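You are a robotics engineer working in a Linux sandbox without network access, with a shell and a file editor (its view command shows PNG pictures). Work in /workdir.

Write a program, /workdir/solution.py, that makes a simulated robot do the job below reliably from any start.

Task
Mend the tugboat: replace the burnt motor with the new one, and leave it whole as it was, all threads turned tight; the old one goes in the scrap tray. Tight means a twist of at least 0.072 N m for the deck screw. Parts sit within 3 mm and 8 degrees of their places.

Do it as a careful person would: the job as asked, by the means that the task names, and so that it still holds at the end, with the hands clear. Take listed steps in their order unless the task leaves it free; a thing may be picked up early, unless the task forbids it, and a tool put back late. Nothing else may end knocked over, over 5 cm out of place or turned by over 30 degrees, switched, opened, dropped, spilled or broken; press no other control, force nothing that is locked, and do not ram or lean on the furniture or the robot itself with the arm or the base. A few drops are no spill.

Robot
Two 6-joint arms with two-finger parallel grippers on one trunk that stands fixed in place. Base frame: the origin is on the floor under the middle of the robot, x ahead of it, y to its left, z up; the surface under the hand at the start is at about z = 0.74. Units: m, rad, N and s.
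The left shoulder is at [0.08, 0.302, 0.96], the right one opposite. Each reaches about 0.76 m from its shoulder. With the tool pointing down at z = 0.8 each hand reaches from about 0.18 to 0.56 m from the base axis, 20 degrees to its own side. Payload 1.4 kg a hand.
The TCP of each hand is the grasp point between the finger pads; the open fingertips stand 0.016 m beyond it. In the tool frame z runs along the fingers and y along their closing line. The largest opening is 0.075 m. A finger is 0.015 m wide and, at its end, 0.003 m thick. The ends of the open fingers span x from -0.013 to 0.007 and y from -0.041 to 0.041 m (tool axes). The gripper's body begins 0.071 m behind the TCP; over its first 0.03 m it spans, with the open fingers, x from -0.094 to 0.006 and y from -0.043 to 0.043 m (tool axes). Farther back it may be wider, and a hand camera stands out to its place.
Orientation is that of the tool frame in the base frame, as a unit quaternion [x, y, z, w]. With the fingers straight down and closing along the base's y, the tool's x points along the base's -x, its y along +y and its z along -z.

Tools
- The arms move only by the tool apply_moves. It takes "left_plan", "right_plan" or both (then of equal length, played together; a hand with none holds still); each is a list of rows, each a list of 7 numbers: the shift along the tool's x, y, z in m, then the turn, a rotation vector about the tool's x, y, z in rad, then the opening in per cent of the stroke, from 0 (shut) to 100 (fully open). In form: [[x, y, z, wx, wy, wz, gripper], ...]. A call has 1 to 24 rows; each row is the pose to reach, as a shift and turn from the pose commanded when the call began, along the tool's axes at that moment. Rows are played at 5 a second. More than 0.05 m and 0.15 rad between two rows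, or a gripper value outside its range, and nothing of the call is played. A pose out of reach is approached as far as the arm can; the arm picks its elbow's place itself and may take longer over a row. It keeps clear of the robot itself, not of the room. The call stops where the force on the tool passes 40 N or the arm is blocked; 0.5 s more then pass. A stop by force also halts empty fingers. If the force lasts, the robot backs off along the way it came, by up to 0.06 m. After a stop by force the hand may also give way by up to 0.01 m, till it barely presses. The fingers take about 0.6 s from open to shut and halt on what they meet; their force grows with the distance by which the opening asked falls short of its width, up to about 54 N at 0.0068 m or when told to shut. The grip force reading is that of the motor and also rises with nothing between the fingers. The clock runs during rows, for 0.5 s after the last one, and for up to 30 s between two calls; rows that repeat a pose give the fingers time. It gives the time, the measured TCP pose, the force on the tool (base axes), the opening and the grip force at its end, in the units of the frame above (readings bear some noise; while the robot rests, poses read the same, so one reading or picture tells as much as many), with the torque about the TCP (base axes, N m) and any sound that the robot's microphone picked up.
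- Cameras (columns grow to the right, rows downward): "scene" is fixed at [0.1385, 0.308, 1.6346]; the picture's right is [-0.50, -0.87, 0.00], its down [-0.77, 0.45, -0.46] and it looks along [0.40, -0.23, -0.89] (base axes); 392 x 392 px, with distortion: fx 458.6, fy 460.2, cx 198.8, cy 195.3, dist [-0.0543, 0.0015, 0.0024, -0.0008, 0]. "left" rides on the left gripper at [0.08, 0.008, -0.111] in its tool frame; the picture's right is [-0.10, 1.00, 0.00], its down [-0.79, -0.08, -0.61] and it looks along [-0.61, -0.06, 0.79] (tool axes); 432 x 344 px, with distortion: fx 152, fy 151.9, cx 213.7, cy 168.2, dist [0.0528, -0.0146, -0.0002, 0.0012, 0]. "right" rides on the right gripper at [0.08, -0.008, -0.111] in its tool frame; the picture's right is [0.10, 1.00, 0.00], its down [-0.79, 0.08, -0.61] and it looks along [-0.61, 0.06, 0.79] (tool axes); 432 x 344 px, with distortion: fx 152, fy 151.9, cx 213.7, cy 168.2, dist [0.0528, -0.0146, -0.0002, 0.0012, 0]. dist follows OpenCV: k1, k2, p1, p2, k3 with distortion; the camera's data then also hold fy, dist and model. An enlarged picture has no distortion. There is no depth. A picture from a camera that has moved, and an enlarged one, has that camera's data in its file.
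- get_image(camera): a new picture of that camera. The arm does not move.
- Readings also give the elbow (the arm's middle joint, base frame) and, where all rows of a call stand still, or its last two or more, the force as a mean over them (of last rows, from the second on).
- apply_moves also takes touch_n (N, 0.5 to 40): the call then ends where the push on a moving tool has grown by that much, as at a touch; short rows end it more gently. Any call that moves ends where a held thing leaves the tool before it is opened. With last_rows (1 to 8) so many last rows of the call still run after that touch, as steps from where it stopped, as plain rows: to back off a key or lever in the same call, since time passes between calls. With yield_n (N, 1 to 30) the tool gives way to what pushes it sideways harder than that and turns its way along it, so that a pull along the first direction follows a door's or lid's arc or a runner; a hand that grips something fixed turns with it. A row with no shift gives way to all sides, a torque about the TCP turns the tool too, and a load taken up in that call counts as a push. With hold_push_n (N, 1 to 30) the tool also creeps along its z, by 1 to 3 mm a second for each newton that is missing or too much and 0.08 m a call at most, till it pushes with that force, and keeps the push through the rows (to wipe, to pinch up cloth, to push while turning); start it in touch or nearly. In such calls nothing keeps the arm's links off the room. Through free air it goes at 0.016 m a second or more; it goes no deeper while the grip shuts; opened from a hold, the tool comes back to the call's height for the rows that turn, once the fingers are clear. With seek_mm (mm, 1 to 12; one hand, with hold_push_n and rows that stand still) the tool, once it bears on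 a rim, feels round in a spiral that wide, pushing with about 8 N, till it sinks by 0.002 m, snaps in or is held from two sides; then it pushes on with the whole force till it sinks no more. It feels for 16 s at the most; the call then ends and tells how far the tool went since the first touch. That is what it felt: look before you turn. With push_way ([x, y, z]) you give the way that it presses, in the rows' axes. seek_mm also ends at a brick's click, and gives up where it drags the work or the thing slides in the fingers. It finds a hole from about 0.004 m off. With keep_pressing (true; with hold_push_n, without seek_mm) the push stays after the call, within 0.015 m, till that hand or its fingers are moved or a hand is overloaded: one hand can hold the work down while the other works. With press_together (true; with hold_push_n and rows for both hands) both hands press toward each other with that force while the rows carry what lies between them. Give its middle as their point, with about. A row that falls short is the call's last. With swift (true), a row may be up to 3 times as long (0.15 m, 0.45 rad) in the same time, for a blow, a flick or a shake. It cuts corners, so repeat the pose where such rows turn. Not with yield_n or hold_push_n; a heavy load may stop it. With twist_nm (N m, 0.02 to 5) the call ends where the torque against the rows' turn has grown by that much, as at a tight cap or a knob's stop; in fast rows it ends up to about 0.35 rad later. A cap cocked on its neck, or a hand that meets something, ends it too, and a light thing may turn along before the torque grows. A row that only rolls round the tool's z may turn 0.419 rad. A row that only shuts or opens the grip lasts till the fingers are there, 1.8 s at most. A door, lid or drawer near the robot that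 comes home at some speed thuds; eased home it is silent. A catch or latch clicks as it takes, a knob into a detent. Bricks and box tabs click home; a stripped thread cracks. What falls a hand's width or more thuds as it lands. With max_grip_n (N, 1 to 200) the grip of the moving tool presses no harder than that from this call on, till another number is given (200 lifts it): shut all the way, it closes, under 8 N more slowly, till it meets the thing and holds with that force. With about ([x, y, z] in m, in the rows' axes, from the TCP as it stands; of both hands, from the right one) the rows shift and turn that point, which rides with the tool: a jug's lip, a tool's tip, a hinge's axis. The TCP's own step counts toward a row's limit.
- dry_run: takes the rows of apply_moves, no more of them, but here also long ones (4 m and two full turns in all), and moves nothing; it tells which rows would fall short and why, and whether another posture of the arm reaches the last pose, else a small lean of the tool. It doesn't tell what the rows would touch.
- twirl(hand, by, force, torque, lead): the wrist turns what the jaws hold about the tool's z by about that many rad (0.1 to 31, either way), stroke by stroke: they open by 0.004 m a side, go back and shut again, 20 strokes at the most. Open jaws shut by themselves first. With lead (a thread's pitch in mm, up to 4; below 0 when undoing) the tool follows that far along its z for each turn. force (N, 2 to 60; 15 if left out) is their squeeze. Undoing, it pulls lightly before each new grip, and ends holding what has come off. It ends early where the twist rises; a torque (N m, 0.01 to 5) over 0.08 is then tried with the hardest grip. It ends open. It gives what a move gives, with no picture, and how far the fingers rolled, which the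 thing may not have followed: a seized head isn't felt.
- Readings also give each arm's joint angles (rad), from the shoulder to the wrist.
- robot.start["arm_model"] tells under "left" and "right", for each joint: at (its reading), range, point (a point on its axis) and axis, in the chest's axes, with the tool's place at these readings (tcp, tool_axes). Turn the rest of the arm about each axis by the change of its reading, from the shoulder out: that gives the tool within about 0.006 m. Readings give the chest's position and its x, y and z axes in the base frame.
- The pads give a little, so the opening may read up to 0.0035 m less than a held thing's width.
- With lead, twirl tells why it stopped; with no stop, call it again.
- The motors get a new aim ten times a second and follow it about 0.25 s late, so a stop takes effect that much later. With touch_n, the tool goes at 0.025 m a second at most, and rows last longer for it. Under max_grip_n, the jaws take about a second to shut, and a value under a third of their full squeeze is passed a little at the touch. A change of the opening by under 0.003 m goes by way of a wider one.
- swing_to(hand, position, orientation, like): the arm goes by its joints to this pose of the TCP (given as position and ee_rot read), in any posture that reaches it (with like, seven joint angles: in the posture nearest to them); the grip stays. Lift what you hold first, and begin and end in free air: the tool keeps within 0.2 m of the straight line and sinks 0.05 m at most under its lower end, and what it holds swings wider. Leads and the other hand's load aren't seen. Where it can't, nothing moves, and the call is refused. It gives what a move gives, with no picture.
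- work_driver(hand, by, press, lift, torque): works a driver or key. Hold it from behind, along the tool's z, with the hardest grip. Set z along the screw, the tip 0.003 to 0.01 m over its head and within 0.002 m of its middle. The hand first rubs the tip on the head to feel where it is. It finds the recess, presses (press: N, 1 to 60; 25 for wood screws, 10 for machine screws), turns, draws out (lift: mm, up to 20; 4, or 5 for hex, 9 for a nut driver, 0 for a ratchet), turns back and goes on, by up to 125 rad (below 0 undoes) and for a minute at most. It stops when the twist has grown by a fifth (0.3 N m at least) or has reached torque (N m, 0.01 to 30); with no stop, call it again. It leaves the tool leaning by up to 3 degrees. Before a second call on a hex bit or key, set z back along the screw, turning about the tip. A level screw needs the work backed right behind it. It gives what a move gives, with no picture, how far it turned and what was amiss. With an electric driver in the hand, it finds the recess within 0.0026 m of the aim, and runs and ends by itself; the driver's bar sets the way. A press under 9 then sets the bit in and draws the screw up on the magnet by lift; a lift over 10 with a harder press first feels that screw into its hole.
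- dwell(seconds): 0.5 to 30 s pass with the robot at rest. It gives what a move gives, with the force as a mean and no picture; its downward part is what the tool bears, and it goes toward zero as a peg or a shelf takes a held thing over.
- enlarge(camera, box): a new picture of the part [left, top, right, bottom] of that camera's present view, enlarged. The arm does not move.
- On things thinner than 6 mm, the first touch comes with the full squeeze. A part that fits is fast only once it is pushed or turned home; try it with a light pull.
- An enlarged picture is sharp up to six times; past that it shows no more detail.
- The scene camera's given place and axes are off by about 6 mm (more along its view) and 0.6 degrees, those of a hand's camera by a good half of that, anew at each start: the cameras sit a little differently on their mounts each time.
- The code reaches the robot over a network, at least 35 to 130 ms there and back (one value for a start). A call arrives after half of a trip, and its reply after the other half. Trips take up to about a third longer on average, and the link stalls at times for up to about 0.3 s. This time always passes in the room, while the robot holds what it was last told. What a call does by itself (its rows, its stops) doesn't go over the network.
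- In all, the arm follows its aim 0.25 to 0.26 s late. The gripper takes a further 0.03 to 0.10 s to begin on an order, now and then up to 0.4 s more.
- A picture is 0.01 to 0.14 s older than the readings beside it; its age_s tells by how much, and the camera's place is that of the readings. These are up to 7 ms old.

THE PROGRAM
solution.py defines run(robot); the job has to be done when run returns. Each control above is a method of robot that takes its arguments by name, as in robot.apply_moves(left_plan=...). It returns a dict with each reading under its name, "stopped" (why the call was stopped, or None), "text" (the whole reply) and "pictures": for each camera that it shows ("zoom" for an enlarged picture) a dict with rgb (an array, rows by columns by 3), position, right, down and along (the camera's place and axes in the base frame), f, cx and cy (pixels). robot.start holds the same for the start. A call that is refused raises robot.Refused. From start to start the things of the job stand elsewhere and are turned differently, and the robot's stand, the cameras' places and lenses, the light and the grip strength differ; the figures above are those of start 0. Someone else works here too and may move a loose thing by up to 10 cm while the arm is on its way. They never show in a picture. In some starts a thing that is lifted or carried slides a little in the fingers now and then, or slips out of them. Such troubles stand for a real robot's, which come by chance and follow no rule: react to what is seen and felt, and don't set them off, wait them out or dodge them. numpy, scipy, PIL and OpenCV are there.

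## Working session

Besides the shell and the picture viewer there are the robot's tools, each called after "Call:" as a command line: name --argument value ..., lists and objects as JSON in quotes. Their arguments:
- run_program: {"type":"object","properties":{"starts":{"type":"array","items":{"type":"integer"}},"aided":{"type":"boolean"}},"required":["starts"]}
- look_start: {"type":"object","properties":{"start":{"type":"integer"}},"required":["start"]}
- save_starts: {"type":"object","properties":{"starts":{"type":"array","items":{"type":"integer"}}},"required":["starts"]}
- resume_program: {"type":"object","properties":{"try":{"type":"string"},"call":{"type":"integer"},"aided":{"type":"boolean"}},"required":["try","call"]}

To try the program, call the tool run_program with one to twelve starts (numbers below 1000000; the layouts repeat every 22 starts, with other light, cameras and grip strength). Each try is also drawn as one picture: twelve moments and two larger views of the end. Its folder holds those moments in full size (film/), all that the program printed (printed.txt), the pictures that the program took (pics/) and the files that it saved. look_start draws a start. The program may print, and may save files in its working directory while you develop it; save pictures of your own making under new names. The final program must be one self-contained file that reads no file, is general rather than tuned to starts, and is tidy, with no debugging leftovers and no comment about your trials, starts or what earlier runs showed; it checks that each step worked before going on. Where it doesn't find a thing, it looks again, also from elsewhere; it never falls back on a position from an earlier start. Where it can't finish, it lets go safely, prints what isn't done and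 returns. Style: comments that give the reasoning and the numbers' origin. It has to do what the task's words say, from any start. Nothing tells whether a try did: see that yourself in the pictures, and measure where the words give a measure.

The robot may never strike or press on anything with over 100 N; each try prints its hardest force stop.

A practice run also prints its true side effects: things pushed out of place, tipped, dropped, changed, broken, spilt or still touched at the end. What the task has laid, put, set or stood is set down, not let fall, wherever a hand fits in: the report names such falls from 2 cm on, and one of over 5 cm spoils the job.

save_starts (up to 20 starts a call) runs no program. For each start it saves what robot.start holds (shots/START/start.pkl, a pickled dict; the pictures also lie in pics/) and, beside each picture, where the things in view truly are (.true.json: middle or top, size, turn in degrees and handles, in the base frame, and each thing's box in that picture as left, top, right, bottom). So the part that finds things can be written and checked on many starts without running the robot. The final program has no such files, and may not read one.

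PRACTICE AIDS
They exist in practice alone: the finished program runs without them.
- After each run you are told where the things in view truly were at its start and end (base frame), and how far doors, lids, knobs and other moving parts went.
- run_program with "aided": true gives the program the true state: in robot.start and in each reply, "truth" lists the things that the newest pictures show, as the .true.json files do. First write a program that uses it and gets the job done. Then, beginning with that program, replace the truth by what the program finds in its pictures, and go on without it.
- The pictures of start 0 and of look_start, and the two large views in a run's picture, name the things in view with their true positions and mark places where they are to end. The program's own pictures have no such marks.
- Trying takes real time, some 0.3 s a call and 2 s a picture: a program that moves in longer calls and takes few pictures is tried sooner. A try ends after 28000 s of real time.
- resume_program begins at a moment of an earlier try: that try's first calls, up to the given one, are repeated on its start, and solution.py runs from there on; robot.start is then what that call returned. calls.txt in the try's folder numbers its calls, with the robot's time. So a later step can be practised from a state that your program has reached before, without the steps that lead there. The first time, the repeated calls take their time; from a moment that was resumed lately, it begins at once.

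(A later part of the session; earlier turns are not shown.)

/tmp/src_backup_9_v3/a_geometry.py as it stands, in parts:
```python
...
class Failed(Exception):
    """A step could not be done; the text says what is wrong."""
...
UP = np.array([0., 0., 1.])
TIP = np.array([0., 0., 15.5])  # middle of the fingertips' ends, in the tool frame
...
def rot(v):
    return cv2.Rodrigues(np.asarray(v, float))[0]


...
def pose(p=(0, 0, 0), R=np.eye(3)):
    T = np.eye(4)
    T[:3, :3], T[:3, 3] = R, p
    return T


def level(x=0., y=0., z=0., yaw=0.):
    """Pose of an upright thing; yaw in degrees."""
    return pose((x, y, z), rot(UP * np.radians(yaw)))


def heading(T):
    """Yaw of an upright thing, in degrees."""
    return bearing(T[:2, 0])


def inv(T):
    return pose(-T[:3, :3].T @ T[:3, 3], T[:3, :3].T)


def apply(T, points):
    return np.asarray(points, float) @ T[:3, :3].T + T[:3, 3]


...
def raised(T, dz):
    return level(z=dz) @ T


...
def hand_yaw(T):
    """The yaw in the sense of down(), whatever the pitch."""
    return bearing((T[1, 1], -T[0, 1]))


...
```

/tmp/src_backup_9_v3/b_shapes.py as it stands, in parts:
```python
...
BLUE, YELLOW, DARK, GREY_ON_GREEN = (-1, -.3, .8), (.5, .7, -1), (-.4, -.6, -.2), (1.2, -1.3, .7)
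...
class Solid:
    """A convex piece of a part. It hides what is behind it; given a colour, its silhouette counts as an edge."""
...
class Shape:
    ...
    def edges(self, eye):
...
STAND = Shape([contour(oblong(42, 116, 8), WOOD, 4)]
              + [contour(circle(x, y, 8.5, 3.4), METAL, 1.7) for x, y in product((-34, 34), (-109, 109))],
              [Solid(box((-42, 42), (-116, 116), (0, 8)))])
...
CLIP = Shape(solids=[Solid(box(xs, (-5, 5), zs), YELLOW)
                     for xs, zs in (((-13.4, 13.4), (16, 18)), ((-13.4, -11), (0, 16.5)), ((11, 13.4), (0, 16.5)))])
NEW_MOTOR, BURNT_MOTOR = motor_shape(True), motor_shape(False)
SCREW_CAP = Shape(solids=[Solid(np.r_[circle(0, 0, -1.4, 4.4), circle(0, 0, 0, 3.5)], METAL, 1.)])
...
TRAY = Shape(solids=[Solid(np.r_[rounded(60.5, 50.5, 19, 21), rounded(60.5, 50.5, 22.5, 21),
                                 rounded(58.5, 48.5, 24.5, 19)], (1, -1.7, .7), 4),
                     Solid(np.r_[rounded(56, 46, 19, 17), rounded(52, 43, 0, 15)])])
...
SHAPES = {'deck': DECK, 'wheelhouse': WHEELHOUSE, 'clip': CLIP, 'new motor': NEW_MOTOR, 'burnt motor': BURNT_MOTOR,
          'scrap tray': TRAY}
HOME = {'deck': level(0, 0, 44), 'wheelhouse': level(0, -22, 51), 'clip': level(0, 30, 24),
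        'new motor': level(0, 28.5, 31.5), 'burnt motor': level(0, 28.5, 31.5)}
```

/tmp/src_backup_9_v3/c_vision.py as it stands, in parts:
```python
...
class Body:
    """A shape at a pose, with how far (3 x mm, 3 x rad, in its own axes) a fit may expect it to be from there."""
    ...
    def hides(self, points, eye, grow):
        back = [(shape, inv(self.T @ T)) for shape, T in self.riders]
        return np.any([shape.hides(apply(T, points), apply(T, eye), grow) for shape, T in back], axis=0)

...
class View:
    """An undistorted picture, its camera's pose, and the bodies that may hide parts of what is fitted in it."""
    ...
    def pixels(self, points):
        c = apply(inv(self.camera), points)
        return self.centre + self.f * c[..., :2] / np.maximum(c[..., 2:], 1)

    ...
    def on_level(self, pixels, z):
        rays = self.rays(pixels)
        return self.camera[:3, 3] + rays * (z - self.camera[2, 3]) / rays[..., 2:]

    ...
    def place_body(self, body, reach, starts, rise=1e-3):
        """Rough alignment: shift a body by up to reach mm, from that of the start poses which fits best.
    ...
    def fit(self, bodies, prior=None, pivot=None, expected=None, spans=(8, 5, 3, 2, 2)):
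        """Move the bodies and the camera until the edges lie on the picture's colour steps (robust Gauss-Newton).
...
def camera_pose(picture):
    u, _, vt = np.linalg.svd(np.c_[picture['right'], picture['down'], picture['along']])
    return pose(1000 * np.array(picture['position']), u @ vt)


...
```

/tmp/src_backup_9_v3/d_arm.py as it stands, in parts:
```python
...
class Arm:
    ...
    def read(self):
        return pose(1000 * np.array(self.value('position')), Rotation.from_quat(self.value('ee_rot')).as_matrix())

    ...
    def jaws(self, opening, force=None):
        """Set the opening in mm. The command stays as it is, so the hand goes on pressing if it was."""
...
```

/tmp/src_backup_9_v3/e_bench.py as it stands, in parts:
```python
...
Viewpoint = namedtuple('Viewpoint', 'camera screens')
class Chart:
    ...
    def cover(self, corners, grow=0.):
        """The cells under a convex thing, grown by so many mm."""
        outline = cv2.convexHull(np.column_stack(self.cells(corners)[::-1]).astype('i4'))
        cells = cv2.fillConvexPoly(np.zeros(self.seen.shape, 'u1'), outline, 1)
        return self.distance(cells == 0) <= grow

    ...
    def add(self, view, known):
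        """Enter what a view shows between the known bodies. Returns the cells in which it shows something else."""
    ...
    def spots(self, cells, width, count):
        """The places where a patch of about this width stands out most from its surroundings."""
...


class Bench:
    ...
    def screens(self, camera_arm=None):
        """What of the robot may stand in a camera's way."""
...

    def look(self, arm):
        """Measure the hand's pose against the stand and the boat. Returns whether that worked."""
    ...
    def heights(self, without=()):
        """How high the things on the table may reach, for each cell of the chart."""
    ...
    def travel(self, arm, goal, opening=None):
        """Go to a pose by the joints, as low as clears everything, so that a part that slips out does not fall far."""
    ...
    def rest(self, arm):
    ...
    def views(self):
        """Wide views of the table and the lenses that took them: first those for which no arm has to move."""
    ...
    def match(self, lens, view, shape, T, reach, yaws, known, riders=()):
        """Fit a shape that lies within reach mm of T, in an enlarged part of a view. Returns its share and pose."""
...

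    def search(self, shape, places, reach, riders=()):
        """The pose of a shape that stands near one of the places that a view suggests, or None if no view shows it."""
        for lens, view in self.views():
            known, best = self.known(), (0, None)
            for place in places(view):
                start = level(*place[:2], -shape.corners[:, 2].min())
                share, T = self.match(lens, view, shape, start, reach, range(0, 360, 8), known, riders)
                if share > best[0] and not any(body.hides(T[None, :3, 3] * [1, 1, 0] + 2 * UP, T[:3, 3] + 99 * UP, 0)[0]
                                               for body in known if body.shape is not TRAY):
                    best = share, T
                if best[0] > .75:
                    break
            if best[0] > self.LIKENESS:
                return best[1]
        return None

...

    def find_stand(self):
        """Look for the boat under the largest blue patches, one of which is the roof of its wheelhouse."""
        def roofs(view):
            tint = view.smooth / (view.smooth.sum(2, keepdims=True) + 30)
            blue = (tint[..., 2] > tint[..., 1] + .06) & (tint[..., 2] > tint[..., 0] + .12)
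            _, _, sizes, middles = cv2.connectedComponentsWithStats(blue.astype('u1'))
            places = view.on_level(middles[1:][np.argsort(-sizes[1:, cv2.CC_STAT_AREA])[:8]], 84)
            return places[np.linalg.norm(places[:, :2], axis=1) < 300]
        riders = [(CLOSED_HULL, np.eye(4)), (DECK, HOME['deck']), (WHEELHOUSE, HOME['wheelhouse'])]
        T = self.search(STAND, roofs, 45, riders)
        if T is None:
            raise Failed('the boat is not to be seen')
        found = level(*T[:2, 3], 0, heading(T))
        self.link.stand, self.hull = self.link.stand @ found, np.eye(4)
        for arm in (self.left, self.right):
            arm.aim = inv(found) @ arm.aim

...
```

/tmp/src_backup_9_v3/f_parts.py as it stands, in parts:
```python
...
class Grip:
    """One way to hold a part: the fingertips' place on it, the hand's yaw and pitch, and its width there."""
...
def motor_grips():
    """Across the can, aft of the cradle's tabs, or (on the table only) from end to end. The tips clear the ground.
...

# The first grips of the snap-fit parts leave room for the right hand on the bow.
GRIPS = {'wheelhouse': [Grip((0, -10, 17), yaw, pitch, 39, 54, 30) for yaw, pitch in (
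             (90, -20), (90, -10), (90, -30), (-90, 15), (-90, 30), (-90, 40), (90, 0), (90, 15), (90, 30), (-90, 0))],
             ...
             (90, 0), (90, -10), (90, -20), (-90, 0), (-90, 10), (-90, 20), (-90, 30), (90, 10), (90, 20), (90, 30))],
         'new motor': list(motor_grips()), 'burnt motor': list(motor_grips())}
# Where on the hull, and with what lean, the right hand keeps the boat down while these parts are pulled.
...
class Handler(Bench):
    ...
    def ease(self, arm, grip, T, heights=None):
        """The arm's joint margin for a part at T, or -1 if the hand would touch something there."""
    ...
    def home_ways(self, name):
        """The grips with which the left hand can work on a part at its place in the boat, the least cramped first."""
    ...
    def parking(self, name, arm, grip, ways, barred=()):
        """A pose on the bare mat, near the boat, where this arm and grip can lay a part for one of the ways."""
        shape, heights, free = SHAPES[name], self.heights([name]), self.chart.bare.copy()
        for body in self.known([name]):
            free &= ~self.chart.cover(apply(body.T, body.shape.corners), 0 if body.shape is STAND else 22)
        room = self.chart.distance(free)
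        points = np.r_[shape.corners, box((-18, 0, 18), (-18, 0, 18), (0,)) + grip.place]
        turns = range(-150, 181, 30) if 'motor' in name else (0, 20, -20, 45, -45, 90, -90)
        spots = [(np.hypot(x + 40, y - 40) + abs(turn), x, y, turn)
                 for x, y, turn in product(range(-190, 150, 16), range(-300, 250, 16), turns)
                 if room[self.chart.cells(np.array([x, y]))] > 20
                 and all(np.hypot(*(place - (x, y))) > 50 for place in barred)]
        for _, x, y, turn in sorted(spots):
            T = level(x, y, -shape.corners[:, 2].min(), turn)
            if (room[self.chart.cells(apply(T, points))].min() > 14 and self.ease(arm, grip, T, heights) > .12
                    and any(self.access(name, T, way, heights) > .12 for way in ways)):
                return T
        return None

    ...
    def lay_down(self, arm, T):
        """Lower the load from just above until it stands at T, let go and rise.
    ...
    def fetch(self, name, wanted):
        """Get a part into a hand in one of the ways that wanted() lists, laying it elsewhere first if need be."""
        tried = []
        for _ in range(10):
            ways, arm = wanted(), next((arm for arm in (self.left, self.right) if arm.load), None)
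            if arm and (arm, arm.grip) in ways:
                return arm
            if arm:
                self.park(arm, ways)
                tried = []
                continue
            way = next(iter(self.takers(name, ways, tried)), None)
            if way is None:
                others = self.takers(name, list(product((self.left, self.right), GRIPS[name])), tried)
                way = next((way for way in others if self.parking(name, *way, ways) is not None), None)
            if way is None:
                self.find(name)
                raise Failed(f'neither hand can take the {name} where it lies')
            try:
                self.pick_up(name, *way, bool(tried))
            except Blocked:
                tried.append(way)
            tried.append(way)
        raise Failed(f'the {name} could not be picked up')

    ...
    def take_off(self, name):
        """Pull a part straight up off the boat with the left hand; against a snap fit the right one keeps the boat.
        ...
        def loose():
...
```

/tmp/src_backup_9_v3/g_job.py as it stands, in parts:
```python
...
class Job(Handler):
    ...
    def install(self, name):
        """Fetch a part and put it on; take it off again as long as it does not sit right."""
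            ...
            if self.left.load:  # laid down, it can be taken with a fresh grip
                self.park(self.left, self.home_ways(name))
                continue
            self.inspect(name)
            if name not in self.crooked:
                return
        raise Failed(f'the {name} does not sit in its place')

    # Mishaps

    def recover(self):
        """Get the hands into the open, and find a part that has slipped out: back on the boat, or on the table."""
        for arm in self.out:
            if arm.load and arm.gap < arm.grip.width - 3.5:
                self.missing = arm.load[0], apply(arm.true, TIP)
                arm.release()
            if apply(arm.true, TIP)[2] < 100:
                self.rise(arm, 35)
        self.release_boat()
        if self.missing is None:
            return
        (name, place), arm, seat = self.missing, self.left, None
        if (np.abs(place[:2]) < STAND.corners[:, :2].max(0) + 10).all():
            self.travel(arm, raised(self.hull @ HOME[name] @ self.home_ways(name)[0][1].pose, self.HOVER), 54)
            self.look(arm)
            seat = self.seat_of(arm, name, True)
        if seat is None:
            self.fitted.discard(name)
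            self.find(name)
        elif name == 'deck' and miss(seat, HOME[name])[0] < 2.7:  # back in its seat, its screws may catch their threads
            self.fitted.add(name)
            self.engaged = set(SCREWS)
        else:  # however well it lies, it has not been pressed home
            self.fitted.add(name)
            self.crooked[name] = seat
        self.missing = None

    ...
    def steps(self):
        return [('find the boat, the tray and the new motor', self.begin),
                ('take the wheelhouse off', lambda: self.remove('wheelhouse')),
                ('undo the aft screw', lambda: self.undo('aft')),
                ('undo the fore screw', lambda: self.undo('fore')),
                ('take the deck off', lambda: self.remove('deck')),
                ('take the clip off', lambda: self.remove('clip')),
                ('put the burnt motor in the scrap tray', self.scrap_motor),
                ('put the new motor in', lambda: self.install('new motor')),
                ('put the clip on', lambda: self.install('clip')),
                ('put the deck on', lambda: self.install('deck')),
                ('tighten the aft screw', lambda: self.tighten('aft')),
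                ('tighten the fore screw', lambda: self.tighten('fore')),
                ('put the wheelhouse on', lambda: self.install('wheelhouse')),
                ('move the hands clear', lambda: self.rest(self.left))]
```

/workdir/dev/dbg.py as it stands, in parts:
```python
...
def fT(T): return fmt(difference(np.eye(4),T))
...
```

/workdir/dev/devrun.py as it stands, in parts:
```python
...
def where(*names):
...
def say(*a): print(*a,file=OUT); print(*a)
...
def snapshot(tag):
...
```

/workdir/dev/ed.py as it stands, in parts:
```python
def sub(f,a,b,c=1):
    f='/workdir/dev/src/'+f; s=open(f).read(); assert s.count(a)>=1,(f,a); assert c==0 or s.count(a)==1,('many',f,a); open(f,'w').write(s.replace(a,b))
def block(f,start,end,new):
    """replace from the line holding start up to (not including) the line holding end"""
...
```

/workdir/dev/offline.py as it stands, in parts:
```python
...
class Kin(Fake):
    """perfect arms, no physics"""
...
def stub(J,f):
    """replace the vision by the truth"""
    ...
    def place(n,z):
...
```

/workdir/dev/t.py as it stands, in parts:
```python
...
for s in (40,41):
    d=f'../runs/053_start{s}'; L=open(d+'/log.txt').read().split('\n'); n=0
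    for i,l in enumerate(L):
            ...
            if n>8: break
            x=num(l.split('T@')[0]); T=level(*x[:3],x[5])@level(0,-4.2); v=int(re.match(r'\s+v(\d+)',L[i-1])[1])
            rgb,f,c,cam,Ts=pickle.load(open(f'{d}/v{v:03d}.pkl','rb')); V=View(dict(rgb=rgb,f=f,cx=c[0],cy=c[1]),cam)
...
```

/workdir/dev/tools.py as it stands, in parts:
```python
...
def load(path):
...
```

```bash
cd /workdir/dev; python3 - <<'EOF'
from ed import *
sub('b_shapes.py','''NEW_MOTOR, BURNT_MOTOR =''','''TOPPLE = pose((0, 9, 5), rot([np.pi / 2, 0, 0]))  # lays the clip on its side, with its bridge towards -y
TOPPLED_CLIP = Shape(solids=[Solid(apply(TOPPLE, solid.corners), YELLOW) for solid in CLIP.solids])
NEW_MOTOR, BURNT_MOTOR =''')
sub('b_shapes.py','''          'scrap tray': TRAY}
''','''          'scrap tray': TRAY, 'toppled clip': TOPPLED_CLIP}
CLIPS = ('clip', 'toppled clip')  # the two ways in which it may be found on the table
''')
EOF
./build.sh; cat > /tmp/t_top.py <<'EOF'
import sys; sys.path.insert(0,'/workdir/dev')
from dbg import *
import json,glob,re
from PIL import Image
def fitboth(view,place,near,tag,yaw0=0):
    out=[]
    for n in CLIPS:
        yaws=range(0,360,8)
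        body=Body(SHAPES[n],level(*place[:2],0),(8,8,2.5,.02,.02,.2))
        view.place_body(body,16,[body.T@level(yaw=y) for y in yaws],.25)
        view.fit([body],spans=(6,4,3,2))
        out.append(f'{n} {body.share:.2f} ({body.seen}/{len(body.edges(view.camera[:3,3]))}) {fT(body.T)}')
    print(tag,' | '.join(out))
for k,px in ((509,(190,225)),(510,(222,200)),(517,(220,190)),(520,(215,195)),(458,(170,205))):
    p=json.load(open(f'/workdir/runs/068_start75/pics/{k}_zoom.json')); p['rgb']=np.array(Image.open(f'/workdir/runs/068_start75/pics/{k}_zoom.png').convert('RGB'))
    v=View(p,inv(level(415,176,740))@camera_pose(p))
    fitboth(v,v.on_level(np.array([px],float),5)[0],False,f'lying {k}')
for run in sorted(glob.glob('/workdir/runs/06[456]_start*'))+sorted(glob.glob('/workdir/runs/053_start3*')):
    L=open(run+'/log.txt').read().split('\n')
    for i,l in enumerate(L):
        if l.startswith('   LOC clip'):
            k=int(re.match(r'\s+v(\d+)',L[i-1]).group(1))
            rgb,f,c,cam,Ts=pickle.load(open(f'{run}/v{k:03d}.pkl','rb'))
            fitboth(View({'rgb':rgb,'f':f,'cx':c[0],'cy':c[1]},cam),Ts[0][:3,3],True,run[-11:]+' '+L[i-1].split()[1])
EOF
python3 /tmp/t_top.py
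```

```text
lying 509 clip 0.73 (103/103) (-56.9 199.8 -0.2 | -0.6 0.2 150.2) | toppled clip 0.99 (110/110) (-57.5 198.8 -0.1 | 0.4 0.7 150.4)
lying 510 clip 0.71 (103/103) (-56.9 199.9 -0.2 | -0.7 0.2 150.3) | toppled clip 0.99 (110/110) (-57.5 198.8 -0.1 | 0.4 0.7 150.3)
lying 517 clip 0.57 (96/96) (-58.1 219.0 -0.2 | 0.1 0.4 -31.9) | toppled clip 0.72 (104/104) (-59.6 216.5 6.2 | 0.6 -0.2 148.4)
lying 520 clip 0.59 (97/98) (-58.8 218.4 -0.7 | 0.1 0.2 -32.1) | toppled clip 0.66 (103/103) (-58.8 218.9 1.4 | -0.7 -0.9 147.8)
lying 458 clip 0.29 (82/82) (-56.7 225.6 -0.9 | 0.1 -0.0 -128.9) | toppled clip 0.29 (92/93) (-56.2 225.6 -0.8 | -0.0 -0.0 -110.3)
064_start58 83/104 clip 0.83 (104/104) (-96.2 -60.7 1.8 | 0.4 0.7 159.3) | toppled clip 0.44 (105/105) (-95.7 -59.7 0.6 | 0.3 -0.0 159.4)
064_start58 84/104 clip 0.80 (104/104) (-95.2 -60.4 1.5 | 0.3 0.7 159.6) | toppled clip 0.45 (105/105) (-94.8 -59.3 0.8 | 0.3 -0.0 159.7)
064_start58 81/104 clip 0.79 (104/104) (-96.1 -64.4 1.6 | 0.3 0.8 160.9) | toppled clip 0.46 (105/105) (-95.5 -63.1 0.3 | -0.1 0.0 160.7)
064_start58 86/104 clip 0.82 (104/104) (-96.7 -65.1 1.2 | 0.3 0.6 160.7) | toppled clip 0.42 (105/105) (-96.4 -64.1 0.5 | 0.2 -0.0 160.9)
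064_start65 87/94 clip 0.93 (94/94) (-94.3 -45.9 0.7 | -0.2 -0.1 0.1) | toppled clip 0.36 (107/107) (-94.4 -46.9 0.1 | -0.2 -0.0 -179.5)
064_start65 86/94 clip 0.93 (94/94) (-93.3 -46.1 0.7 | -0.4 -0.1 0.3) | toppled clip 0.37 (106/106) (-93.5 -46.9 0.6 | -0.3 -0.0 -179.2)
064_start65 86/101 clip 0.85 (101/101) (-93.1 -44.4 0.8 | -0.3 -0.1 -0.5) | toppled clip 0.36 (107/107) (-93.2 -45.1 0.3 | 0.2 0.0 179.8)
064_start65 85/94 clip 0.90 (94/94) (-92.2 -43.7 0.8 | -0.3 -0.2 -0.4) | toppled clip 0.38 (106/106) (-92.4 -44.5 0.7 | -0.5 -0.0 -179.9)
065_start58 87/92 clip 0.96 (92/92) (80.6 48.7 1.2 | -0.2 -0.2 -0.4) | toppled clip 0.36 (109/109) (80.4 55.1 0.1 | 0.0 0.2 -0.0)
065_start58 81/101 clip 0.81 (100/101) (81.0 47.1 1.6 | -0.2 -0.2 -0.3) | toppled clip 0.35 (108/108) (80.8 53.9 -0.2 | 0.0 0.1 0.0)
065_start58 84/104 clip 0.83 (104/104) (0.8 163.7 1.2 | 0.1 -0.5 -178.7) | toppled clip 0.45 (105/105) (0.8 164.7 0.3 | -0.1 -0.0 -178.6)
065_start58 85/103 clip 0.81 (103/103) (0.5 162.9 0.9 | -0.3 -0.1 1.3) | toppled clip 0.45 (105/105) (0.3 163.6 0.8 | -0.4 -0.0 -178.2)
065_start59 82/98 clip 0.88 (98/98) (-77.3 115.2 1.9 | -0.3 -0.1 0.6) | toppled clip 0.42 (105/105) (-77.5 115.9 1.6 | -0.5 -0.0 -178.7)
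065_start59 84/98 clip 0.89 (94/94) (-77.6 116.0 1.0 | -0.3 -0.1 0.8) | toppled clip 0.38 (102/102) (-77.9 117.0 1.1 | 0.1 0.0 -179.2)
065_start63 86/98 clip 0.88 (98/98) (-79.1 115.6 0.4 | -0.3 0.2 0.5) | toppled clip 0.39 (102/102) (-79.3 116.2 0.8 | -0.2 0.0 -179.4)
065_start63 86/98 clip 0.88 (98/98) (-78.3 115.8 0.7 | -0.3 0.2 0.5) | toppled clip 0.35 (103/103) (-78.6 116.4 1.4 | 0.4 0.0 -179.6)
065_start64 86/94 clip 0.91 (94/94) (-95.4 -61.1 1.9 | 0.2 0.4 159.9) | toppled clip 0.35 (103/103) (-95.9 -61.7 1.2 | -0.2 0.0 160.2)
065_start64 85/95 clip 0.88 (95/95) (-95.6 -62.5 2.2 | -0.1 0.5 159.8) | toppled clip 0.29 (103/103) (-96.2 -62.1 -0.1 | 0.0 -0.0 160.0)
066_start63 86/98 clip 0.88 (98/98) (-79.1 114.6 0.6 | -0.3 0.1 0.5) | toppled clip 0.39 (102/102) (-79.4 115.1 0.9 | -0.3 -0.0 -179.2)
066_start63 84/98 clip 0.87 (98/98) (-78.8 114.4 0.6 | -0.2 -0.0 0.5) | toppled clip 0.33 (103/103) (-79.2 114.9 1.4 | 0.3 0.0 -179.4)
053_start34 87/102 clip 0.85 (102/102) (-95.1 -61.0 1.3 | -0.4 0.1 -0.2) | toppled clip 0.36 (107/107) (-95.1 -61.2 0.1 | -0.2 0.0 179.7)
053_start34 84/102 clip 0.81 (102/101) (-94.4 -61.1 1.6 | -0.3 -0.1 -0.3) | toppled clip 0.38 (106/107) (-94.5 -61.2 0.6 | 0.1 -0.0 -179.9)
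053_start35 75/94 clip 0.80 (94/94) (-78.2 114.6 0.7 | 0.1 0.0 0.4) | toppled clip 0.38 (106/106) (-78.3 113.9 0.2 | -0.3 -0.0 -179.3)
053_start35 80/94 clip 0.85 (94/94) (-77.8 113.5 0.8 | 0.1 0.0 0.4) | toppled clip 0.37 (102/102) (-78.0 112.7 0.9 | -0.1 -0.0 -179.3)
053_start36 87/98 clip 0.87 (98/98) (-95.3 -60.8 2.3 | 0.4 0.6 159.9) | toppled clip 0.34 (103/103) (-95.2 -59.6 1.5 | -0.1 -0.0 160.2)
053_start36 84/98 clip 0.87 (98/98) (-95.0 -60.8 2.3 | 0.3 0.7 159.8) | toppled clip 0.39 (103/103) (-93.7 -57.7 -1.6 | -0.6 0.2 159.5)
053_start37 82/98 clip 0.82 (98/98) (-78.8 114.3 1.0 | -0.3 -0.1 -0.5) | toppled clip 0.37 (103/103) (-79.2 114.6 1.2 | -0.1 -0.0 179.8)
053_start37 86/98 clip 0.88 (98/98) (-78.3 114.5 1.0 | -0.4 -0.1 -0.4) | toppled clip 0.31 (102/102) (-78.3 116.5 -1.1 | 0.4 0.0 179.9)
053_start38 86/98 clip 0.88 (98/98) (-80.1 116.4 0.6 | -0.3 -0.0 0.4) | toppled clip 0.42 (105/105) (-80.3 116.8 0.3 | -0.4 -0.0 -179.2)
053_start38 86/98 clip 0.88 (98/98) (-80.3 114.8 0.9 | -0.4 0.1 0.3) | toppled clip 0.41 (105/105) (-80.5 115.5 1.0 | -0.5 -0.0 -179.2)
053_start39 86/98 clip 0.88 (98/98) (-95.0 -59.4 0.4 | -0.4 0.6 160.5) | toppled clip 0.42 (105/106) (-95.0 -58.9 0.4 | 0.4 -0.1 161.2)
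053_start39 86/98 clip 0.88 (98/98) (-94.3 -60.9 0.3 | -0.4 0.7 160.7) | toppled clip 0.39 (102/102) (-94.5 -60.5 1.1 | 0.3 -0.0 161.3)
```

```bash
cd /workdir/dev; python3 - <<'EOF'
from ed import *
block('e_bench.py','    def search(self, shape, places','    def find_stand(self):','''    def search(self, shapes, places, reach, riders=()):
        """Look for one of these named shapes near the places that each view suggests. Returns its name and pose."""
        for lens, view in self.views():
            known, best, found = self.known(), self.LIKENESS, None
            for place in places(view):
                for name, shape in shapes.items():
                    start = level(*place[:2], -shape.corners[:, 2].min())
                    share, T = self.match(lens, view, shape, start, reach, range(0, 360, 8), known, riders)
                    foot, sky = T[None, :3, 3] * [1, 1, 0] + 2 * UP, T[:3, 3] + 99 * UP
                    if share > best and not any(b.hides(foot, sky, 0)[0] for b in known if b.shape is not TRAY):
                        best, found = share, (name, T)
                if best > .75:
                    break
            if found:
                return found
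        raise Failed(f'the {next(iter(shapes))} is not to be seen on the table')

    def find(self, name):
        """Look for a loose thing among the unexplained patches of about its size."""
        before = self.loose.pop(name, None)
        width = np.sqrt(np.ptp(SHAPES[name].corners[:, :2], axis=0).prod())

        def patches(view):
            return view.on_level(view.pixels(self.chart.spots(self.chart.add(view, self.known()), width, 5)), 10)
        try:
            name, T = self.search({n: SHAPES[n] for n in (CLIPS if name in CLIPS else [name])}, patches, 8 + .35 * width)
        except (Failed, self.link.robot.Refused):
            if before is not None:  # it is looked at again before it is touched
                self.loose[name] = before
            raise
        # The two ends of these look alike.
        turned = name in ('wheelhouse', 'clip') and abs(heading(T if before is None else inv(before) @ T)) > 90
        self.loose[name] = level(*T[:2, 3], -SHAPES[name].corners[:, 2].min(), heading(T) + 180 * turned)

    def locate(self, arm, name, reach, likeness=LIKENESS):
        """Measure a loose thing afresh with a hand's camera. Returns whether it is within reach mm of where it was."""
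        T, view = self.loose[name], Viewpoint(arm.true @ arm.eye, arm.screens() + self.screens(arm))
        start, known = level(*T[:3, 3], heading(T)), self.known([name])
        share, T = self.match(arm.lens, view, SHAPES[name], start, reach, range(-16, 17, 8), known)
        if name == 'clip' and likeness < share < .75:  # a toppled one may score that much too
            likeness = max(likeness, self.match(arm.lens, view, TOPPLED_CLIP, T, reach, (0, 180), known)[0])
        if share > likeness:
            self.loose[name] = level(*T[:3, 3], heading(T))
        return share > likeness

''')
sub('e_bench.py','''        T = self.search(STAND, roofs, 45, riders)
        if T is None:
            raise Failed('the boat is not to be seen')
''','''        T = self.search({'boat': STAND}, roofs, 45, riders)[1]
''')
sub('f_parts.py','''# The first grips of the snap-fit parts leave room for the right hand on the bow.
''','''# A toppled clip is taken with the hand leaning to one side, and stands once the hand leans to the other. Towards the
# camera it can lean by 50 degrees and clear the table, the other way by 40. Here are those grips, lying and standing.
RIGHTING = {Grip((0, 0, 6.5), yaw, pitch, 26.4, 36, 20): Grip((0, 1.5, 9), yaw, pitch - yaw, 26.4, 36, 20)
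            for yaw, pitch in ((90, 50), (-90, -40))}
# The first grips of the snap-fit parts leave room for the right hand on the bow.
''')
sub('f_parts.py','''         'new motor': list(motor_grips()),''','''         'toppled clip': [Grip((0, -2, 4.5), yaw, pitch, 26.4, 36, 20)
                          for pitch, yaw in product((0, 20, -20, 35), (90, -90))] + list(RIGHTING),
         'new motor': list(motor_grips()),''')
sub('f_parts.py','''        turns = range(-150, 181, 30) if 'motor' in name else (0, 20, -20, 45, -45, 90, -90)
''','''        turns = (0, 20, -20, 45, -45, 90, -90) if name in ('wheelhouse', 'deck', 'clip') else range(-150, 181, 30)
''')
sub('f_parts.py','''                tried = []
                continue
            way =''','''                tried = []
                continue
            if name not in self.loose:
                raise Failed(f'the {name} turns out to lie on another side')
            way =''')
sub('g_job.py','''    # Mishaps

''','''    def install_clip(self):
        """If the clip has fallen over, it is first taken in a way that lets it be stood on its feet."""
        arms = (self.left, self.right)
        if 'toppled clip' in [*self.loose, *(arm.load[0] for arm in arms if arm.load)]:
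            ways = [(arm, grip) for arm, grip in product(arms, RIGHTING)
                    if self.parking('clip', arm, RIGHTING[grip], self.home_ways('clip')) is not None]
            arm = self.fetch('toppled clip', lambda: ways)
            arm.load, arm.taken, arm.grip = ('clip', arm.load[1] @ TOPPLE), arm.taken @ TOPPLE, RIGHTING[arm.grip]
        self.install('clip')

    # Mishaps

''')
sub('g_job.py',"lambda: self.install('clip')),","self.install_clip),")
sub('g_job.py',"self.missing = arm.load[0], apply(arm.true, TIP)","self.missing = 'clip' if arm.load[0] in CLIPS else arm.load[0], apply(arm.true, TIP)")
EOF
./build.sh; cat > plan_top.py <<'EOF'
from dbg import *
from offline import *
import traceback
from multiprocessing import Pool
def one(S):
    f=Kin(S); J=Job(f); stub(J,f); out=''
    J.undo=J.tighten=lambda s: J.engaged.clear(); J.seat_of=lambda a,n: HOME[n]
    notes=[]
    def close_on(arm,name,grip,where):
        arm.jaws(grip.width); arm.load,arm.grip=(name,inv(arm.true)@where@level(yaw=grip.skew)),grip; arm.taken=arm.load[1]; return True
    J.close_on=close_on
    ld=J.lay_down
    def lay(arm,T,*a,**k): notes.append(f'{arm.name[0]}:{arm.load[0][:4]}({T[0,3]:.0f},{T[1,3]:.0f},{heading(T):.0f})'); return ld(arm,T,*a,**k)
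    J.lay_down=lay
    pu=J.pick_up
    def pick(name,arm,grip,a): notes.append(f'{arm.name[0]}^{name[:4]}[{hand_yaw(grip.pose)-grip.skew:.0f},{np.degrees(np.arcsin(-grip.pose[2,0])):.0f}]'); return pu(name,arm,grip,a)
    J.pick_up=pick
    for text,g in J.steps()[:8]: g()
    T0=J.loose['clip']; rng=np.random.default_rng(S); bare=J.chart.bare.copy()
    for k in range(2):
        notes.clear(); t=time.time(); J.fitted.discard('clip'); J.loose.pop('clip',None); J.chart.bare=bare.copy()
        for a in (J.left,J.right): a.load=None
        while True:
            p=T0[:2,3]+(rng.uniform(-70,70,2) if k else rng.uniform(-10,10,2)); T=level(*p,0,rng.uniform(-180,180) if k else heading(T0)+180*rng.integers(2))
            if J.heights()[J.chart.cover(apply(T,TOPPLED_CLIP.corners),8 if k else 0)].max()==0: break
        J.loose['toppled clip']=T; out+=f'{S}: ({p[0]:.0f},{p[1]:.0f},{heading(T):.0f}) '
        try: J.install_clip()
        except Exception as e: out+=f'FAIL {e!r} '+(traceback.format_exc()[-400:] if not isinstance(e,Failed) else ''); J.loose.pop('toppled clip',None)
        out+=' '.join(notes)+f' {time.time()-t:.0f}s\n'
    return out
if __name__=='__main__':
    import io,contextlib
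    for r in Pool(2).imap(one,[int(a) for a in sys.argv[1:]] or range(22)): print(r,end='',flush=True)
EOF
nproc; time timeout 400 python3 plan_top.py 2>&1 | grep -v '^The '
```

```text
long line 1069
2
0: (-172,33,0) r^topp[90,50] r:clip(-142,-284,-90) l^clip[90,-0] 4s
0: (-243,81,149) FAIL Failed('neither hand can take the toppled clip where it lies')  2s
1: (-79,124,-0) l^topp[90,-0] l:topp(-78,148,0) l^topp[90,50] l:clip(-78,116,0) l^clip[90,-0] 5s
1: (-145,151,14) l^topp[90,-0] l:topp(-78,148,0) l^topp[90,50] l:clip(-78,116,0) l^clip[90,-0] 4s
2: (-84,112,-0) r^topp[90,50] r:clip(-110,-60,45) l^clip[-90,10] 3s
2: (-137,130,82) l^topp[-90,-0] l:topp(-78,132,0) r^topp[90,50] r:clip(-110,-60,45) l^clip[-90,10] 5s
3: (-88,111,-0) r^topp[90,50] r:clip(-110,-60,45) l^clip[-90,10] 3s
3: (-133,101,6) l^topp[-90,-0] l:topp(-78,132,0) r^topp[90,50] r:clip(-110,-60,45) l^clip[-90,10] 3s
4: (25,166,180) l^topp[90,50] l:clip(18,148,0) l^clip[90,-0] 3s
4: (22,222,-8) l^topp[-90,-0] l:topp(-158,100,0) r^topp[90,50] r:clip(-190,-172,20) l^clip[-90,-0] 5s
5: (-73,122,-0) l^topp[90,-0] l:topp(-78,148,0) l^topp[90,50] l:clip(-78,116,0) l^clip[90,-0] 4s
5: (-88,182,143) l^topp[-90,-0] l:topp(-78,148,0) l^topp[90,50] l:clip(-78,116,0) l^clip[90,-0] 3s
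6: (-78,113,180) l^topp[-90,-40] l:clip(-94,-60,0) l^clip[90,-20] 3s
6: (-97,184,48) l^topp[-90,-0] l:topp(-78,132,0) l^topp[90,50] l:clip(-78,116,0) l^clip[90,-20] 3s
7: (-45,172,180) l^topp[90,50] l:clip(-14,148,0) l^clip[90,-10] 2s
7: (-116,209,107) l^topp[-90,-0] l:topp(-94,4,0) r^topp[90,50] r:clip(-94,-44,45) l^clip[-90,20] 3s
8: (-98,-49,-20) l^topp[-90,-40] l:clip(-94,-60,0) l^clip[90,-20] 2s
8: (-103,-77,-141) l^topp[90,50] l:clip(18,148,0) l^clip[90,-0] 2s
9: (-72,111,-0) l^topp[90,-0] l:topp(-110,132,0) r^topp[90,50] r:clip(-110,-220,20) l^clip[-90,-0] 4s
9: (-40,146,150) l^topp[-90,-40] l:clip(-94,-60,0) l^clip[-90,-0] 2s
10: (-70,110,180) l^topp[90,50] l:clip(-78,116,0) l^clip[90,-0] 2s
10: (-128,117,-131) l^topp[90,50] l:clip(-78,116,0) l^clip[90,-0] 2s
11: (-87,115,180) l^topp[-90,-40] l:clip(-94,-60,0) l^clip[90,-20] 2s
11: (-39,139,4) l^topp[90,-0] l:topp(-94,-44,0) r^topp[90,50] r:clip(-126,-156,45) l^clip[-90,-0] 4s
12: (-84,124,-0) l^topp[90,50] l:clip(-78,116,0) l^clip[90,-0] 2s
12: (-124,94,-97) l^topp[90,50] l:clip(-78,116,0) l^clip[90,-0] 2s
13: (-72,123,-0) l^topp[-90,-0] l:topp(-78,132,0) r^topp[90,50] r:clip(-94,-60,45) l^clip[-90,10] 3s
13: (-137,107,114) l^topp[-90,-0] l:topp(-78,132,0) r^topp[90,50] r:clip(-94,-60,45) l^clip[-90,10] 3s
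14: (-88,-62,-20) l^topp[-90,-40] l:clip(-94,-60,0) l^clip[-90,-0] 2s
14: (-84,-24,-157) l^topp[90,-0] l:topp(-174,52,0) l^topp[-90,-40] l:clip(-94,-60,0) l^clip[-90,-0] 3s
15: (-75,122,-0) l^topp[90,-0] l:topp(-78,132,-30) l^topp[90,50] l:clip(-78,116,0) l^clip[90,-0] 3s
15: (-143,126,-127) l^topp[90,-0] l:topp(-78,132,-30) l^topp[90,50] l:clip(-78,116,0) l^clip[90,-0] 3s
16: (-78,114,180) l^topp[-90,-40] l:clip(-94,-60,0) l^clip[90,-20] 2s
16: (-101,133,-172) l^topp[-90,-40] l:clip(-94,-60,0) l^clip[90,-20] 2s
17: (-72,109,-0) l^topp[90,-0] l:topp(-78,132,-30) l^topp[90,50] l:clip(-78,116,0) l^clip[90,-0] 4s
17: (-89,131,85) l^topp[-90,-0] l:topp(-94,-44,0) r^topp[90,50] r:clip(-110,-108,45) l^clip[-90,10] 3s
18: (-81,120,180) l^topp[-90,-40] l:clip(-94,-60,0) l^clip[90,-20] 2s
18: (-138,181,23) l^topp[90,-0] l:topp(-78,148,0) l^topp[90,50] l:clip(-78,116,0) l^clip[90,-0] 3s
19: (-81,124,-0) l^topp[90,-0] l:topp(-78,132,-30) l^topp[90,50] l:clip(-78,116,0) l^clip[90,-0] 4s
19: (-141,89,79) l^topp[-90,20] l:topp(-94,-44,0) l^topp[-90,-40] l:clip(-94,-60,0) l^clip[90,-20] 3s
20: (-99,-61,160) l^topp[90,-0] l:topp(-158,116,0) r^topp[90,50] r:clip(-94,-60,45) l^clip[-90,-0] 4s
20: (-92,-73,-154) l^topp[90,50] l:clip(18,148,0) l^clip[90,-0] 3s
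21: (-9,165,-0) l^topp[90,-0] l:topp(2,164,-30) l^topp[90,50] l:clip(-14,148,0) l^clip[90,-0] 3s
21: (-72,182,173) l^topp[-90,-40] l:clip(-78,-76,20) l^clip[-90,-0] 3s
real	2m36.382s
user	4m53.858s
sys	0m1.753s
```

```bash
cd /workdir/dev; python3 - <<'EOF'
from ed import *
sub('e_bench.py','''        before = self.loose.pop(name, None)
        width = np.sqrt(np.ptp(SHAPES[name].corners[:, :2], axis=0).prod())
''','''        before, names = self.loose.pop(name, None), CLIPS if name in CLIPS else [name]
        width = np.sqrt(np.ptp(SHAPES[name].corners[:, :2], axis=0).prod())
''')
sub('e_bench.py','''{n: SHAPES[n] for n in (CLIPS if name in CLIPS else [name])}''','''{n: SHAPES[n] for n in names}''')
EOF
./build.sh; cd ..; cat > solution.py <<'EOF'
import sys; sys.path.insert(0,'/workdir/dev')
import devrun as D
from dbg import *
def run(robot):
    J=D.start(robot)
    m=[t for t in robot.start['truth'] if t['name']=='scrap tray' and 'centre' in t][0]['centre']
    if np.hypot(m[0]-.573,m[1]+.073)<.006:
        return D.steps(0,8)
    if not D.steps(0,4): return
    rng=np.random.default_rng(int(m[0]*1000)); arm=J.left
    J.take_off('clip'); T0=J.parking('clip',arm,arm.grip,[(arm,arm.grip)]); h=J.heights(); far=int(m[0]*1000)%2
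    for k in range(3000):
        T=level(*(T0[:2,3]+far*rng.uniform(-60,60,2)),4,heading(T0)+far*rng.uniform(-90,90))@pose(R=rot([rng.choice([-.6,.6]),0,0]))
        if h[J.chart.cover(apply(T,CLIP.corners),25)].max()==0 and J.ease(arm,arm.grip,T,h)>.1: break
    else: T=None
    D.say('topple at',T is not None and fT(T),'belief',fT(T0))
    J.travel(arm,raised(T@inv(arm.load[1]),36)); J.look(arm); J.lay_down(arm,T); J.loose['clip']=T0
    J.rest(arm); D.snapshot('top')
    D.steps(8,8)
EOF
```

```text
(no output)
```

Call:
run_program --starts '[75,58,59,61,60]' --aided true

```text
start 75: the program ran to its end; ended at 736 s after 469 calls; force stops 0; side effects: none; picture: runs/069_start75/film.png
truly, at the start (base frame, m): tugboat hull middle [0.415, 0.176, 0.775], turned -90.0 degrees; new motor middle [0.527, 0.048, 0.748], turned -148.0 degrees; boat deck middle [0.415, 0.176, 0.805], turned -90.0 degrees; wheelhouse middle [0.415, 0.154, 0.808], turned -90.0 degrees; scrap tray top [0.573, -0.073, 0.744], turned -135.0 degrees; cross screwdriver middle [0.362, -0.091, 0.755], turned -96.0 degrees; screw tray middle [0.525, 0.38, 0.746], turned -90.0 degrees; scrap tray middle [0.573, -0.073, 0.752], turned -135.0 degrees; tugboat leaflet middle [0.694, 0.265, 0.873], turned -92.0 degrees
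truly, at the end (base frame, m): tugboat hull middle [0.414, 0.175, 0.775], turned -90.0 degrees; new motor middle [0.414, 0.209, 0.772], turned 90.0 degrees; boat deck middle [0.512, 0.211, 0.761], turned -91.0 degrees; blue cell middle [0.43, 0.157, 0.769], turned -90.0 degrees; motor clip middle [0.414, 0.205, 0.773], turned -89.0 degrees; deck screw middle [0.521, 0.28, 0.746], turned 48.0 degrees; deck screw middle [0.505, 0.175, 0.745], turned 64.0 degrees; wheelhouse middle [0.322, 0.211, 0.756], turned -90.0 degrees; burnt motor middle [0.557, -0.06, 0.752], turned 144.0 degrees; scrap tray top [0.574, -0.073, 0.744], turned -135.0 degrees; screw tray middle [0.525, 0.38, 0.746], turned -90.0 degrees; tugboat leaflet middle [0.694, 0.265, 0.873], turned -92.0 degrees; cross screwdriver middle [0.362, -0.091, 0.755], turned -96.0 degrees; scrap tray middle [0.574, -0.073, 0.752], turned -135.0 degrees

start 58: the program ran to its end; ended at 531 s after 297 calls; force stops 0; side effects: none; picture: runs/069_start58/film.png
truly, at the start (base frame, m): tugboat hull middle [0.465, 0.126, 0.775], turned -90.0 degrees; new motor middle [0.593, 0.099, 0.748], turned 140.0 degrees; boat deck middle [0.465, 0.126, 0.805], turned -90.0 degrees; wheelhouse middle [0.465, 0.104, 0.808], turned -90.0 degrees; scrap tray top [0.539, -0.14, 0.744], turned -81.0 degrees; cross screwdriver middle [0.365, -0.185, 0.755], turned -53.0 degrees; scrap tray middle [0.539, -0.14, 0.752], turned -81.0 degrees; screw tray middle [0.575, 0.33, 0.746], turned -90.0 degrees
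truly, at the end (base frame, m): tugboat hull middle [0.464, 0.125, 0.775], turned -89.0 degrees; new motor middle [0.593, 0.099, 0.748], turned 140.0 degrees; boat deck middle [0.387, 0.322, 0.761], turned -90.0 degrees; blue cell middle [0.481, 0.107, 0.769], turned -89.0 degrees; motor clip middle [0.349, 0.048, 0.745], turned 47.0 degrees; wheelhouse middle [0.37, 0.162, 0.756], turned -89.0 degrees; burnt motor middle [0.464, 0.158, 0.772], turned 91.0 degrees; scrap tray top [0.539, -0.14, 0.744], turned -81.0 degrees; cross screwdriver middle [0.365, -0.185, 0.755], turned -53.0 degrees; scrap tray middle [0.539, -0.14, 0.752], turned -81.0 degrees; screw tray middle [0.575, 0.33, 0.746], turned -90.0 degrees; tugboat leaflet middle [0.802, 0.086, 0.873], turned -84.0 degrees
topple at (-105.4 -68.5 4.0 | 32.8 -12.7 -40.9) belief (-94.0 -60.0 -0.0 | 0.0 0.0 -20.0)
  #297 step 8 KeyError('clip')
FAIL KeyError('clip')
SNAP fail at call 297 pics 67 clock 525.5

start 59: the program ran to its end; ended at 530 s after 300 calls; force stops 0; side effects: none; picture: runs/069_start59/film.png
truly, at the start (base frame, m): tugboat hull middle [0.465, 0.176, 0.775], turned -90.0 degrees; new motor middle [0.338, 0.023, 0.748], turned -75.0 degrees; boat deck middle [0.465, 0.176, 0.805], turned -90.0 degrees; wheelhouse middle [0.465, 0.154, 0.808], turned -90.0 degrees; scrap tray top [0.591, -0.005, 0.744], turned -107.0 degrees; cross screwdriver middle [0.435, -0.078, 0.755], turned -60.0 degrees; scrap tray middle [0.591, -0.005, 0.752], turned -107.0 degrees; screw tray middle [0.575, 0.38, 0.746], turned -90.0 degrees
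truly, at the end (base frame, m): tugboat hull middle [0.464, 0.175, 0.775], turned -90.0 degrees; new motor middle [0.338, 0.023, 0.748], turned -75.0 degrees; boat deck middle [0.562, 0.209, 0.761], turned -91.0 degrees; blue cell middle [0.48, 0.157, 0.769], turned -90.0 degrees; wheelhouse middle [0.37, 0.212, 0.756], turned -90.0 degrees; burnt motor middle [0.464, 0.209, 0.772], turned 89.0 degrees; scrap tray top [0.591, -0.005, 0.744], turned -107.0 degrees; screw tray middle [0.575, 0.38, 0.746], turned -90.0 degrees; scrap tray middle [0.591, -0.005, 0.752], turned -107.0 degrees; cross screwdriver middle [0.435, -0.078, 0.755], turned -60.0 degrees; tugboat leaflet middle [0.781, 0.19, 0.873], turned -88.0 degrees
topple at (-119.0 168.8 4.0 | -28.0 24.9 -80.6) belief (-78.0 116.0 -0.0 | 0.0 0.0 0.0)
  #300 step 8 KeyError('clip')
FAIL KeyError('clip')
SNAP fail at call 300 pics 70 clock 524.4

start 61: the program crashed; ended at 500 s after 278 calls; force stops 0; side effects: tug clip is still touched; picture: runs/069_start61/film.png
truly, at the start (base frame, m): tugboat hull middle [0.515, 0.126, 0.775], turned -90.0 degrees; new motor middle [0.642, 0.23, 0.748], turned -7.0 degrees; boat deck middle [0.515, 0.126, 0.805], turned -90.0 degrees; wheelhouse middle [0.515, 0.104, 0.808], turned -90.0 degrees; scrap tray top [0.578, -0.164, 0.744], turned -60.0 degrees; cross screwdriver middle [0.443, -0.229, 0.755], turned -103.0 degrees; scrap tray middle [0.578, -0.164, 0.752], turned -60.0 degrees; screw tray middle [0.625, 0.33, 0.746], turned -90.0 degrees
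truly, at the end (base frame, m): tugboat hull middle [0.515, 0.125, 0.775], turned -89.0 degrees; new motor middle [0.642, 0.23, 0.748], turned -7.0 degrees; boat deck middle [0.438, 0.321, 0.761], turned -91.0 degrees; blue cell middle [0.531, 0.107, 0.769], turned -89.0 degrees; motor clip middle [0.516, 0.156, 0.813], turned -89.0 degrees; deck screw middle [0.43, 0.285, 0.745], turned 30.0 degrees; wheelhouse middle [0.42, 0.162, 0.756], turned -90.0 degrees; burnt motor middle [0.515, 0.158, 0.772], turned 91.0 degrees; scrap tray top [0.578, -0.164, 0.744], turned -60.0 degrees; screw tray middle [0.625, 0.33, 0.746], turned -90.0 degrees; cross screwdriver middle [0.443, -0.229, 0.755], turned -103.0 degrees; scrap tray middle [0.578, -0.164, 0.752], turned -60.0 degrees; tugboat leaflet middle [0.871, 0.088, 0.873], turned -88.0 degrees
topple at False belief (-94.0 -60.0 -0.0 | 0.0 0.0 -20.0)
Traceback (most recent call last):
  File "solution.py", line 17, in run
    J.travel(arm,raised(T@inv(arm.load[1]),36)); J.look(arm); J.lay_down(arm,T); J.loose['clip']=T0
                        ~^~~~~~~~~~~~~~~~~
ValueError: matmul: Input operand 0 does not have enough dimensions (has 0, gufunc core with signature (n?,k),(k,m?)->(n?,m?) requires 1)

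start 60: the program ran to its end; ended at 522 s after 298 calls; force stops 0; side effects: none; picture: runs/069_start60/film.png
truly, at the start (base frame, m): tugboat hull middle [0.465, 0.176, 0.775], turned -90.0 degrees; new motor middle [0.434, -0.011, 0.748], turned 18.0 degrees; boat deck middle [0.465, 0.176, 0.805], turned -90.0 degrees; wheelhouse middle [0.465, 0.154, 0.808], turned -90.0 degrees; scrap tray top [0.625, -0.084, 0.744], turned 24.0 degrees; cross screwdriver middle [0.31, -0.082, 0.755], turned -85.0 degrees; screw tray middle [0.575, 0.38, 0.746], turned -90.0 degrees; scrap tray middle [0.625, -0.084, 0.752], turned 24.0 degrees; tugboat leaflet middle [0.757, 0.243, 0.873], turned -87.0 degrees
truly, at the end (base frame, m): tugboat hull middle [0.464, 0.175, 0.775], turned -90.0 degrees; new motor middle [0.434, -0.011, 0.748], turned 18.0 degrees; boat deck middle [0.561, 0.21, 0.761], turned -90.0 degrees; blue cell middle [0.48, 0.157, 0.769], turned -90.0 degrees; motor clip middle [0.358, 0.302, 0.745], turned 127.0 degrees; deck screw middle [0.57, 0.28, 0.746], turned 48.0 degrees; wheelhouse middle [0.372, 0.213, 0.756], turned -90.0 degrees; burnt motor middle [0.464, 0.208, 0.772], turned 90.0 degrees; scrap tray top [0.625, -0.084, 0.744], turned 24.0 degrees; screw tray middle [0.575, 0.38, 0.746], turned -90.0 degrees; cross screwdriver middle [0.31, -0.082, 0.755], turned -85.0 degrees; tugboat leaflet middle [0.757, 0.243, 0.873], turned -87.0 degrees; scrap tray middle [0.625, -0.084, 0.752], turned 24.0 degrees
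topple at (-99.2 117.1 4.0 | -33.2 -10.7 34.6) belief (-78.0 116.0 -0.0 | 0.0 0.0 0.0)
  #298 step 8 KeyError('clip')
FAIL KeyError('clip')
SNAP fail at call 298 pics 66 clock 516.5
```

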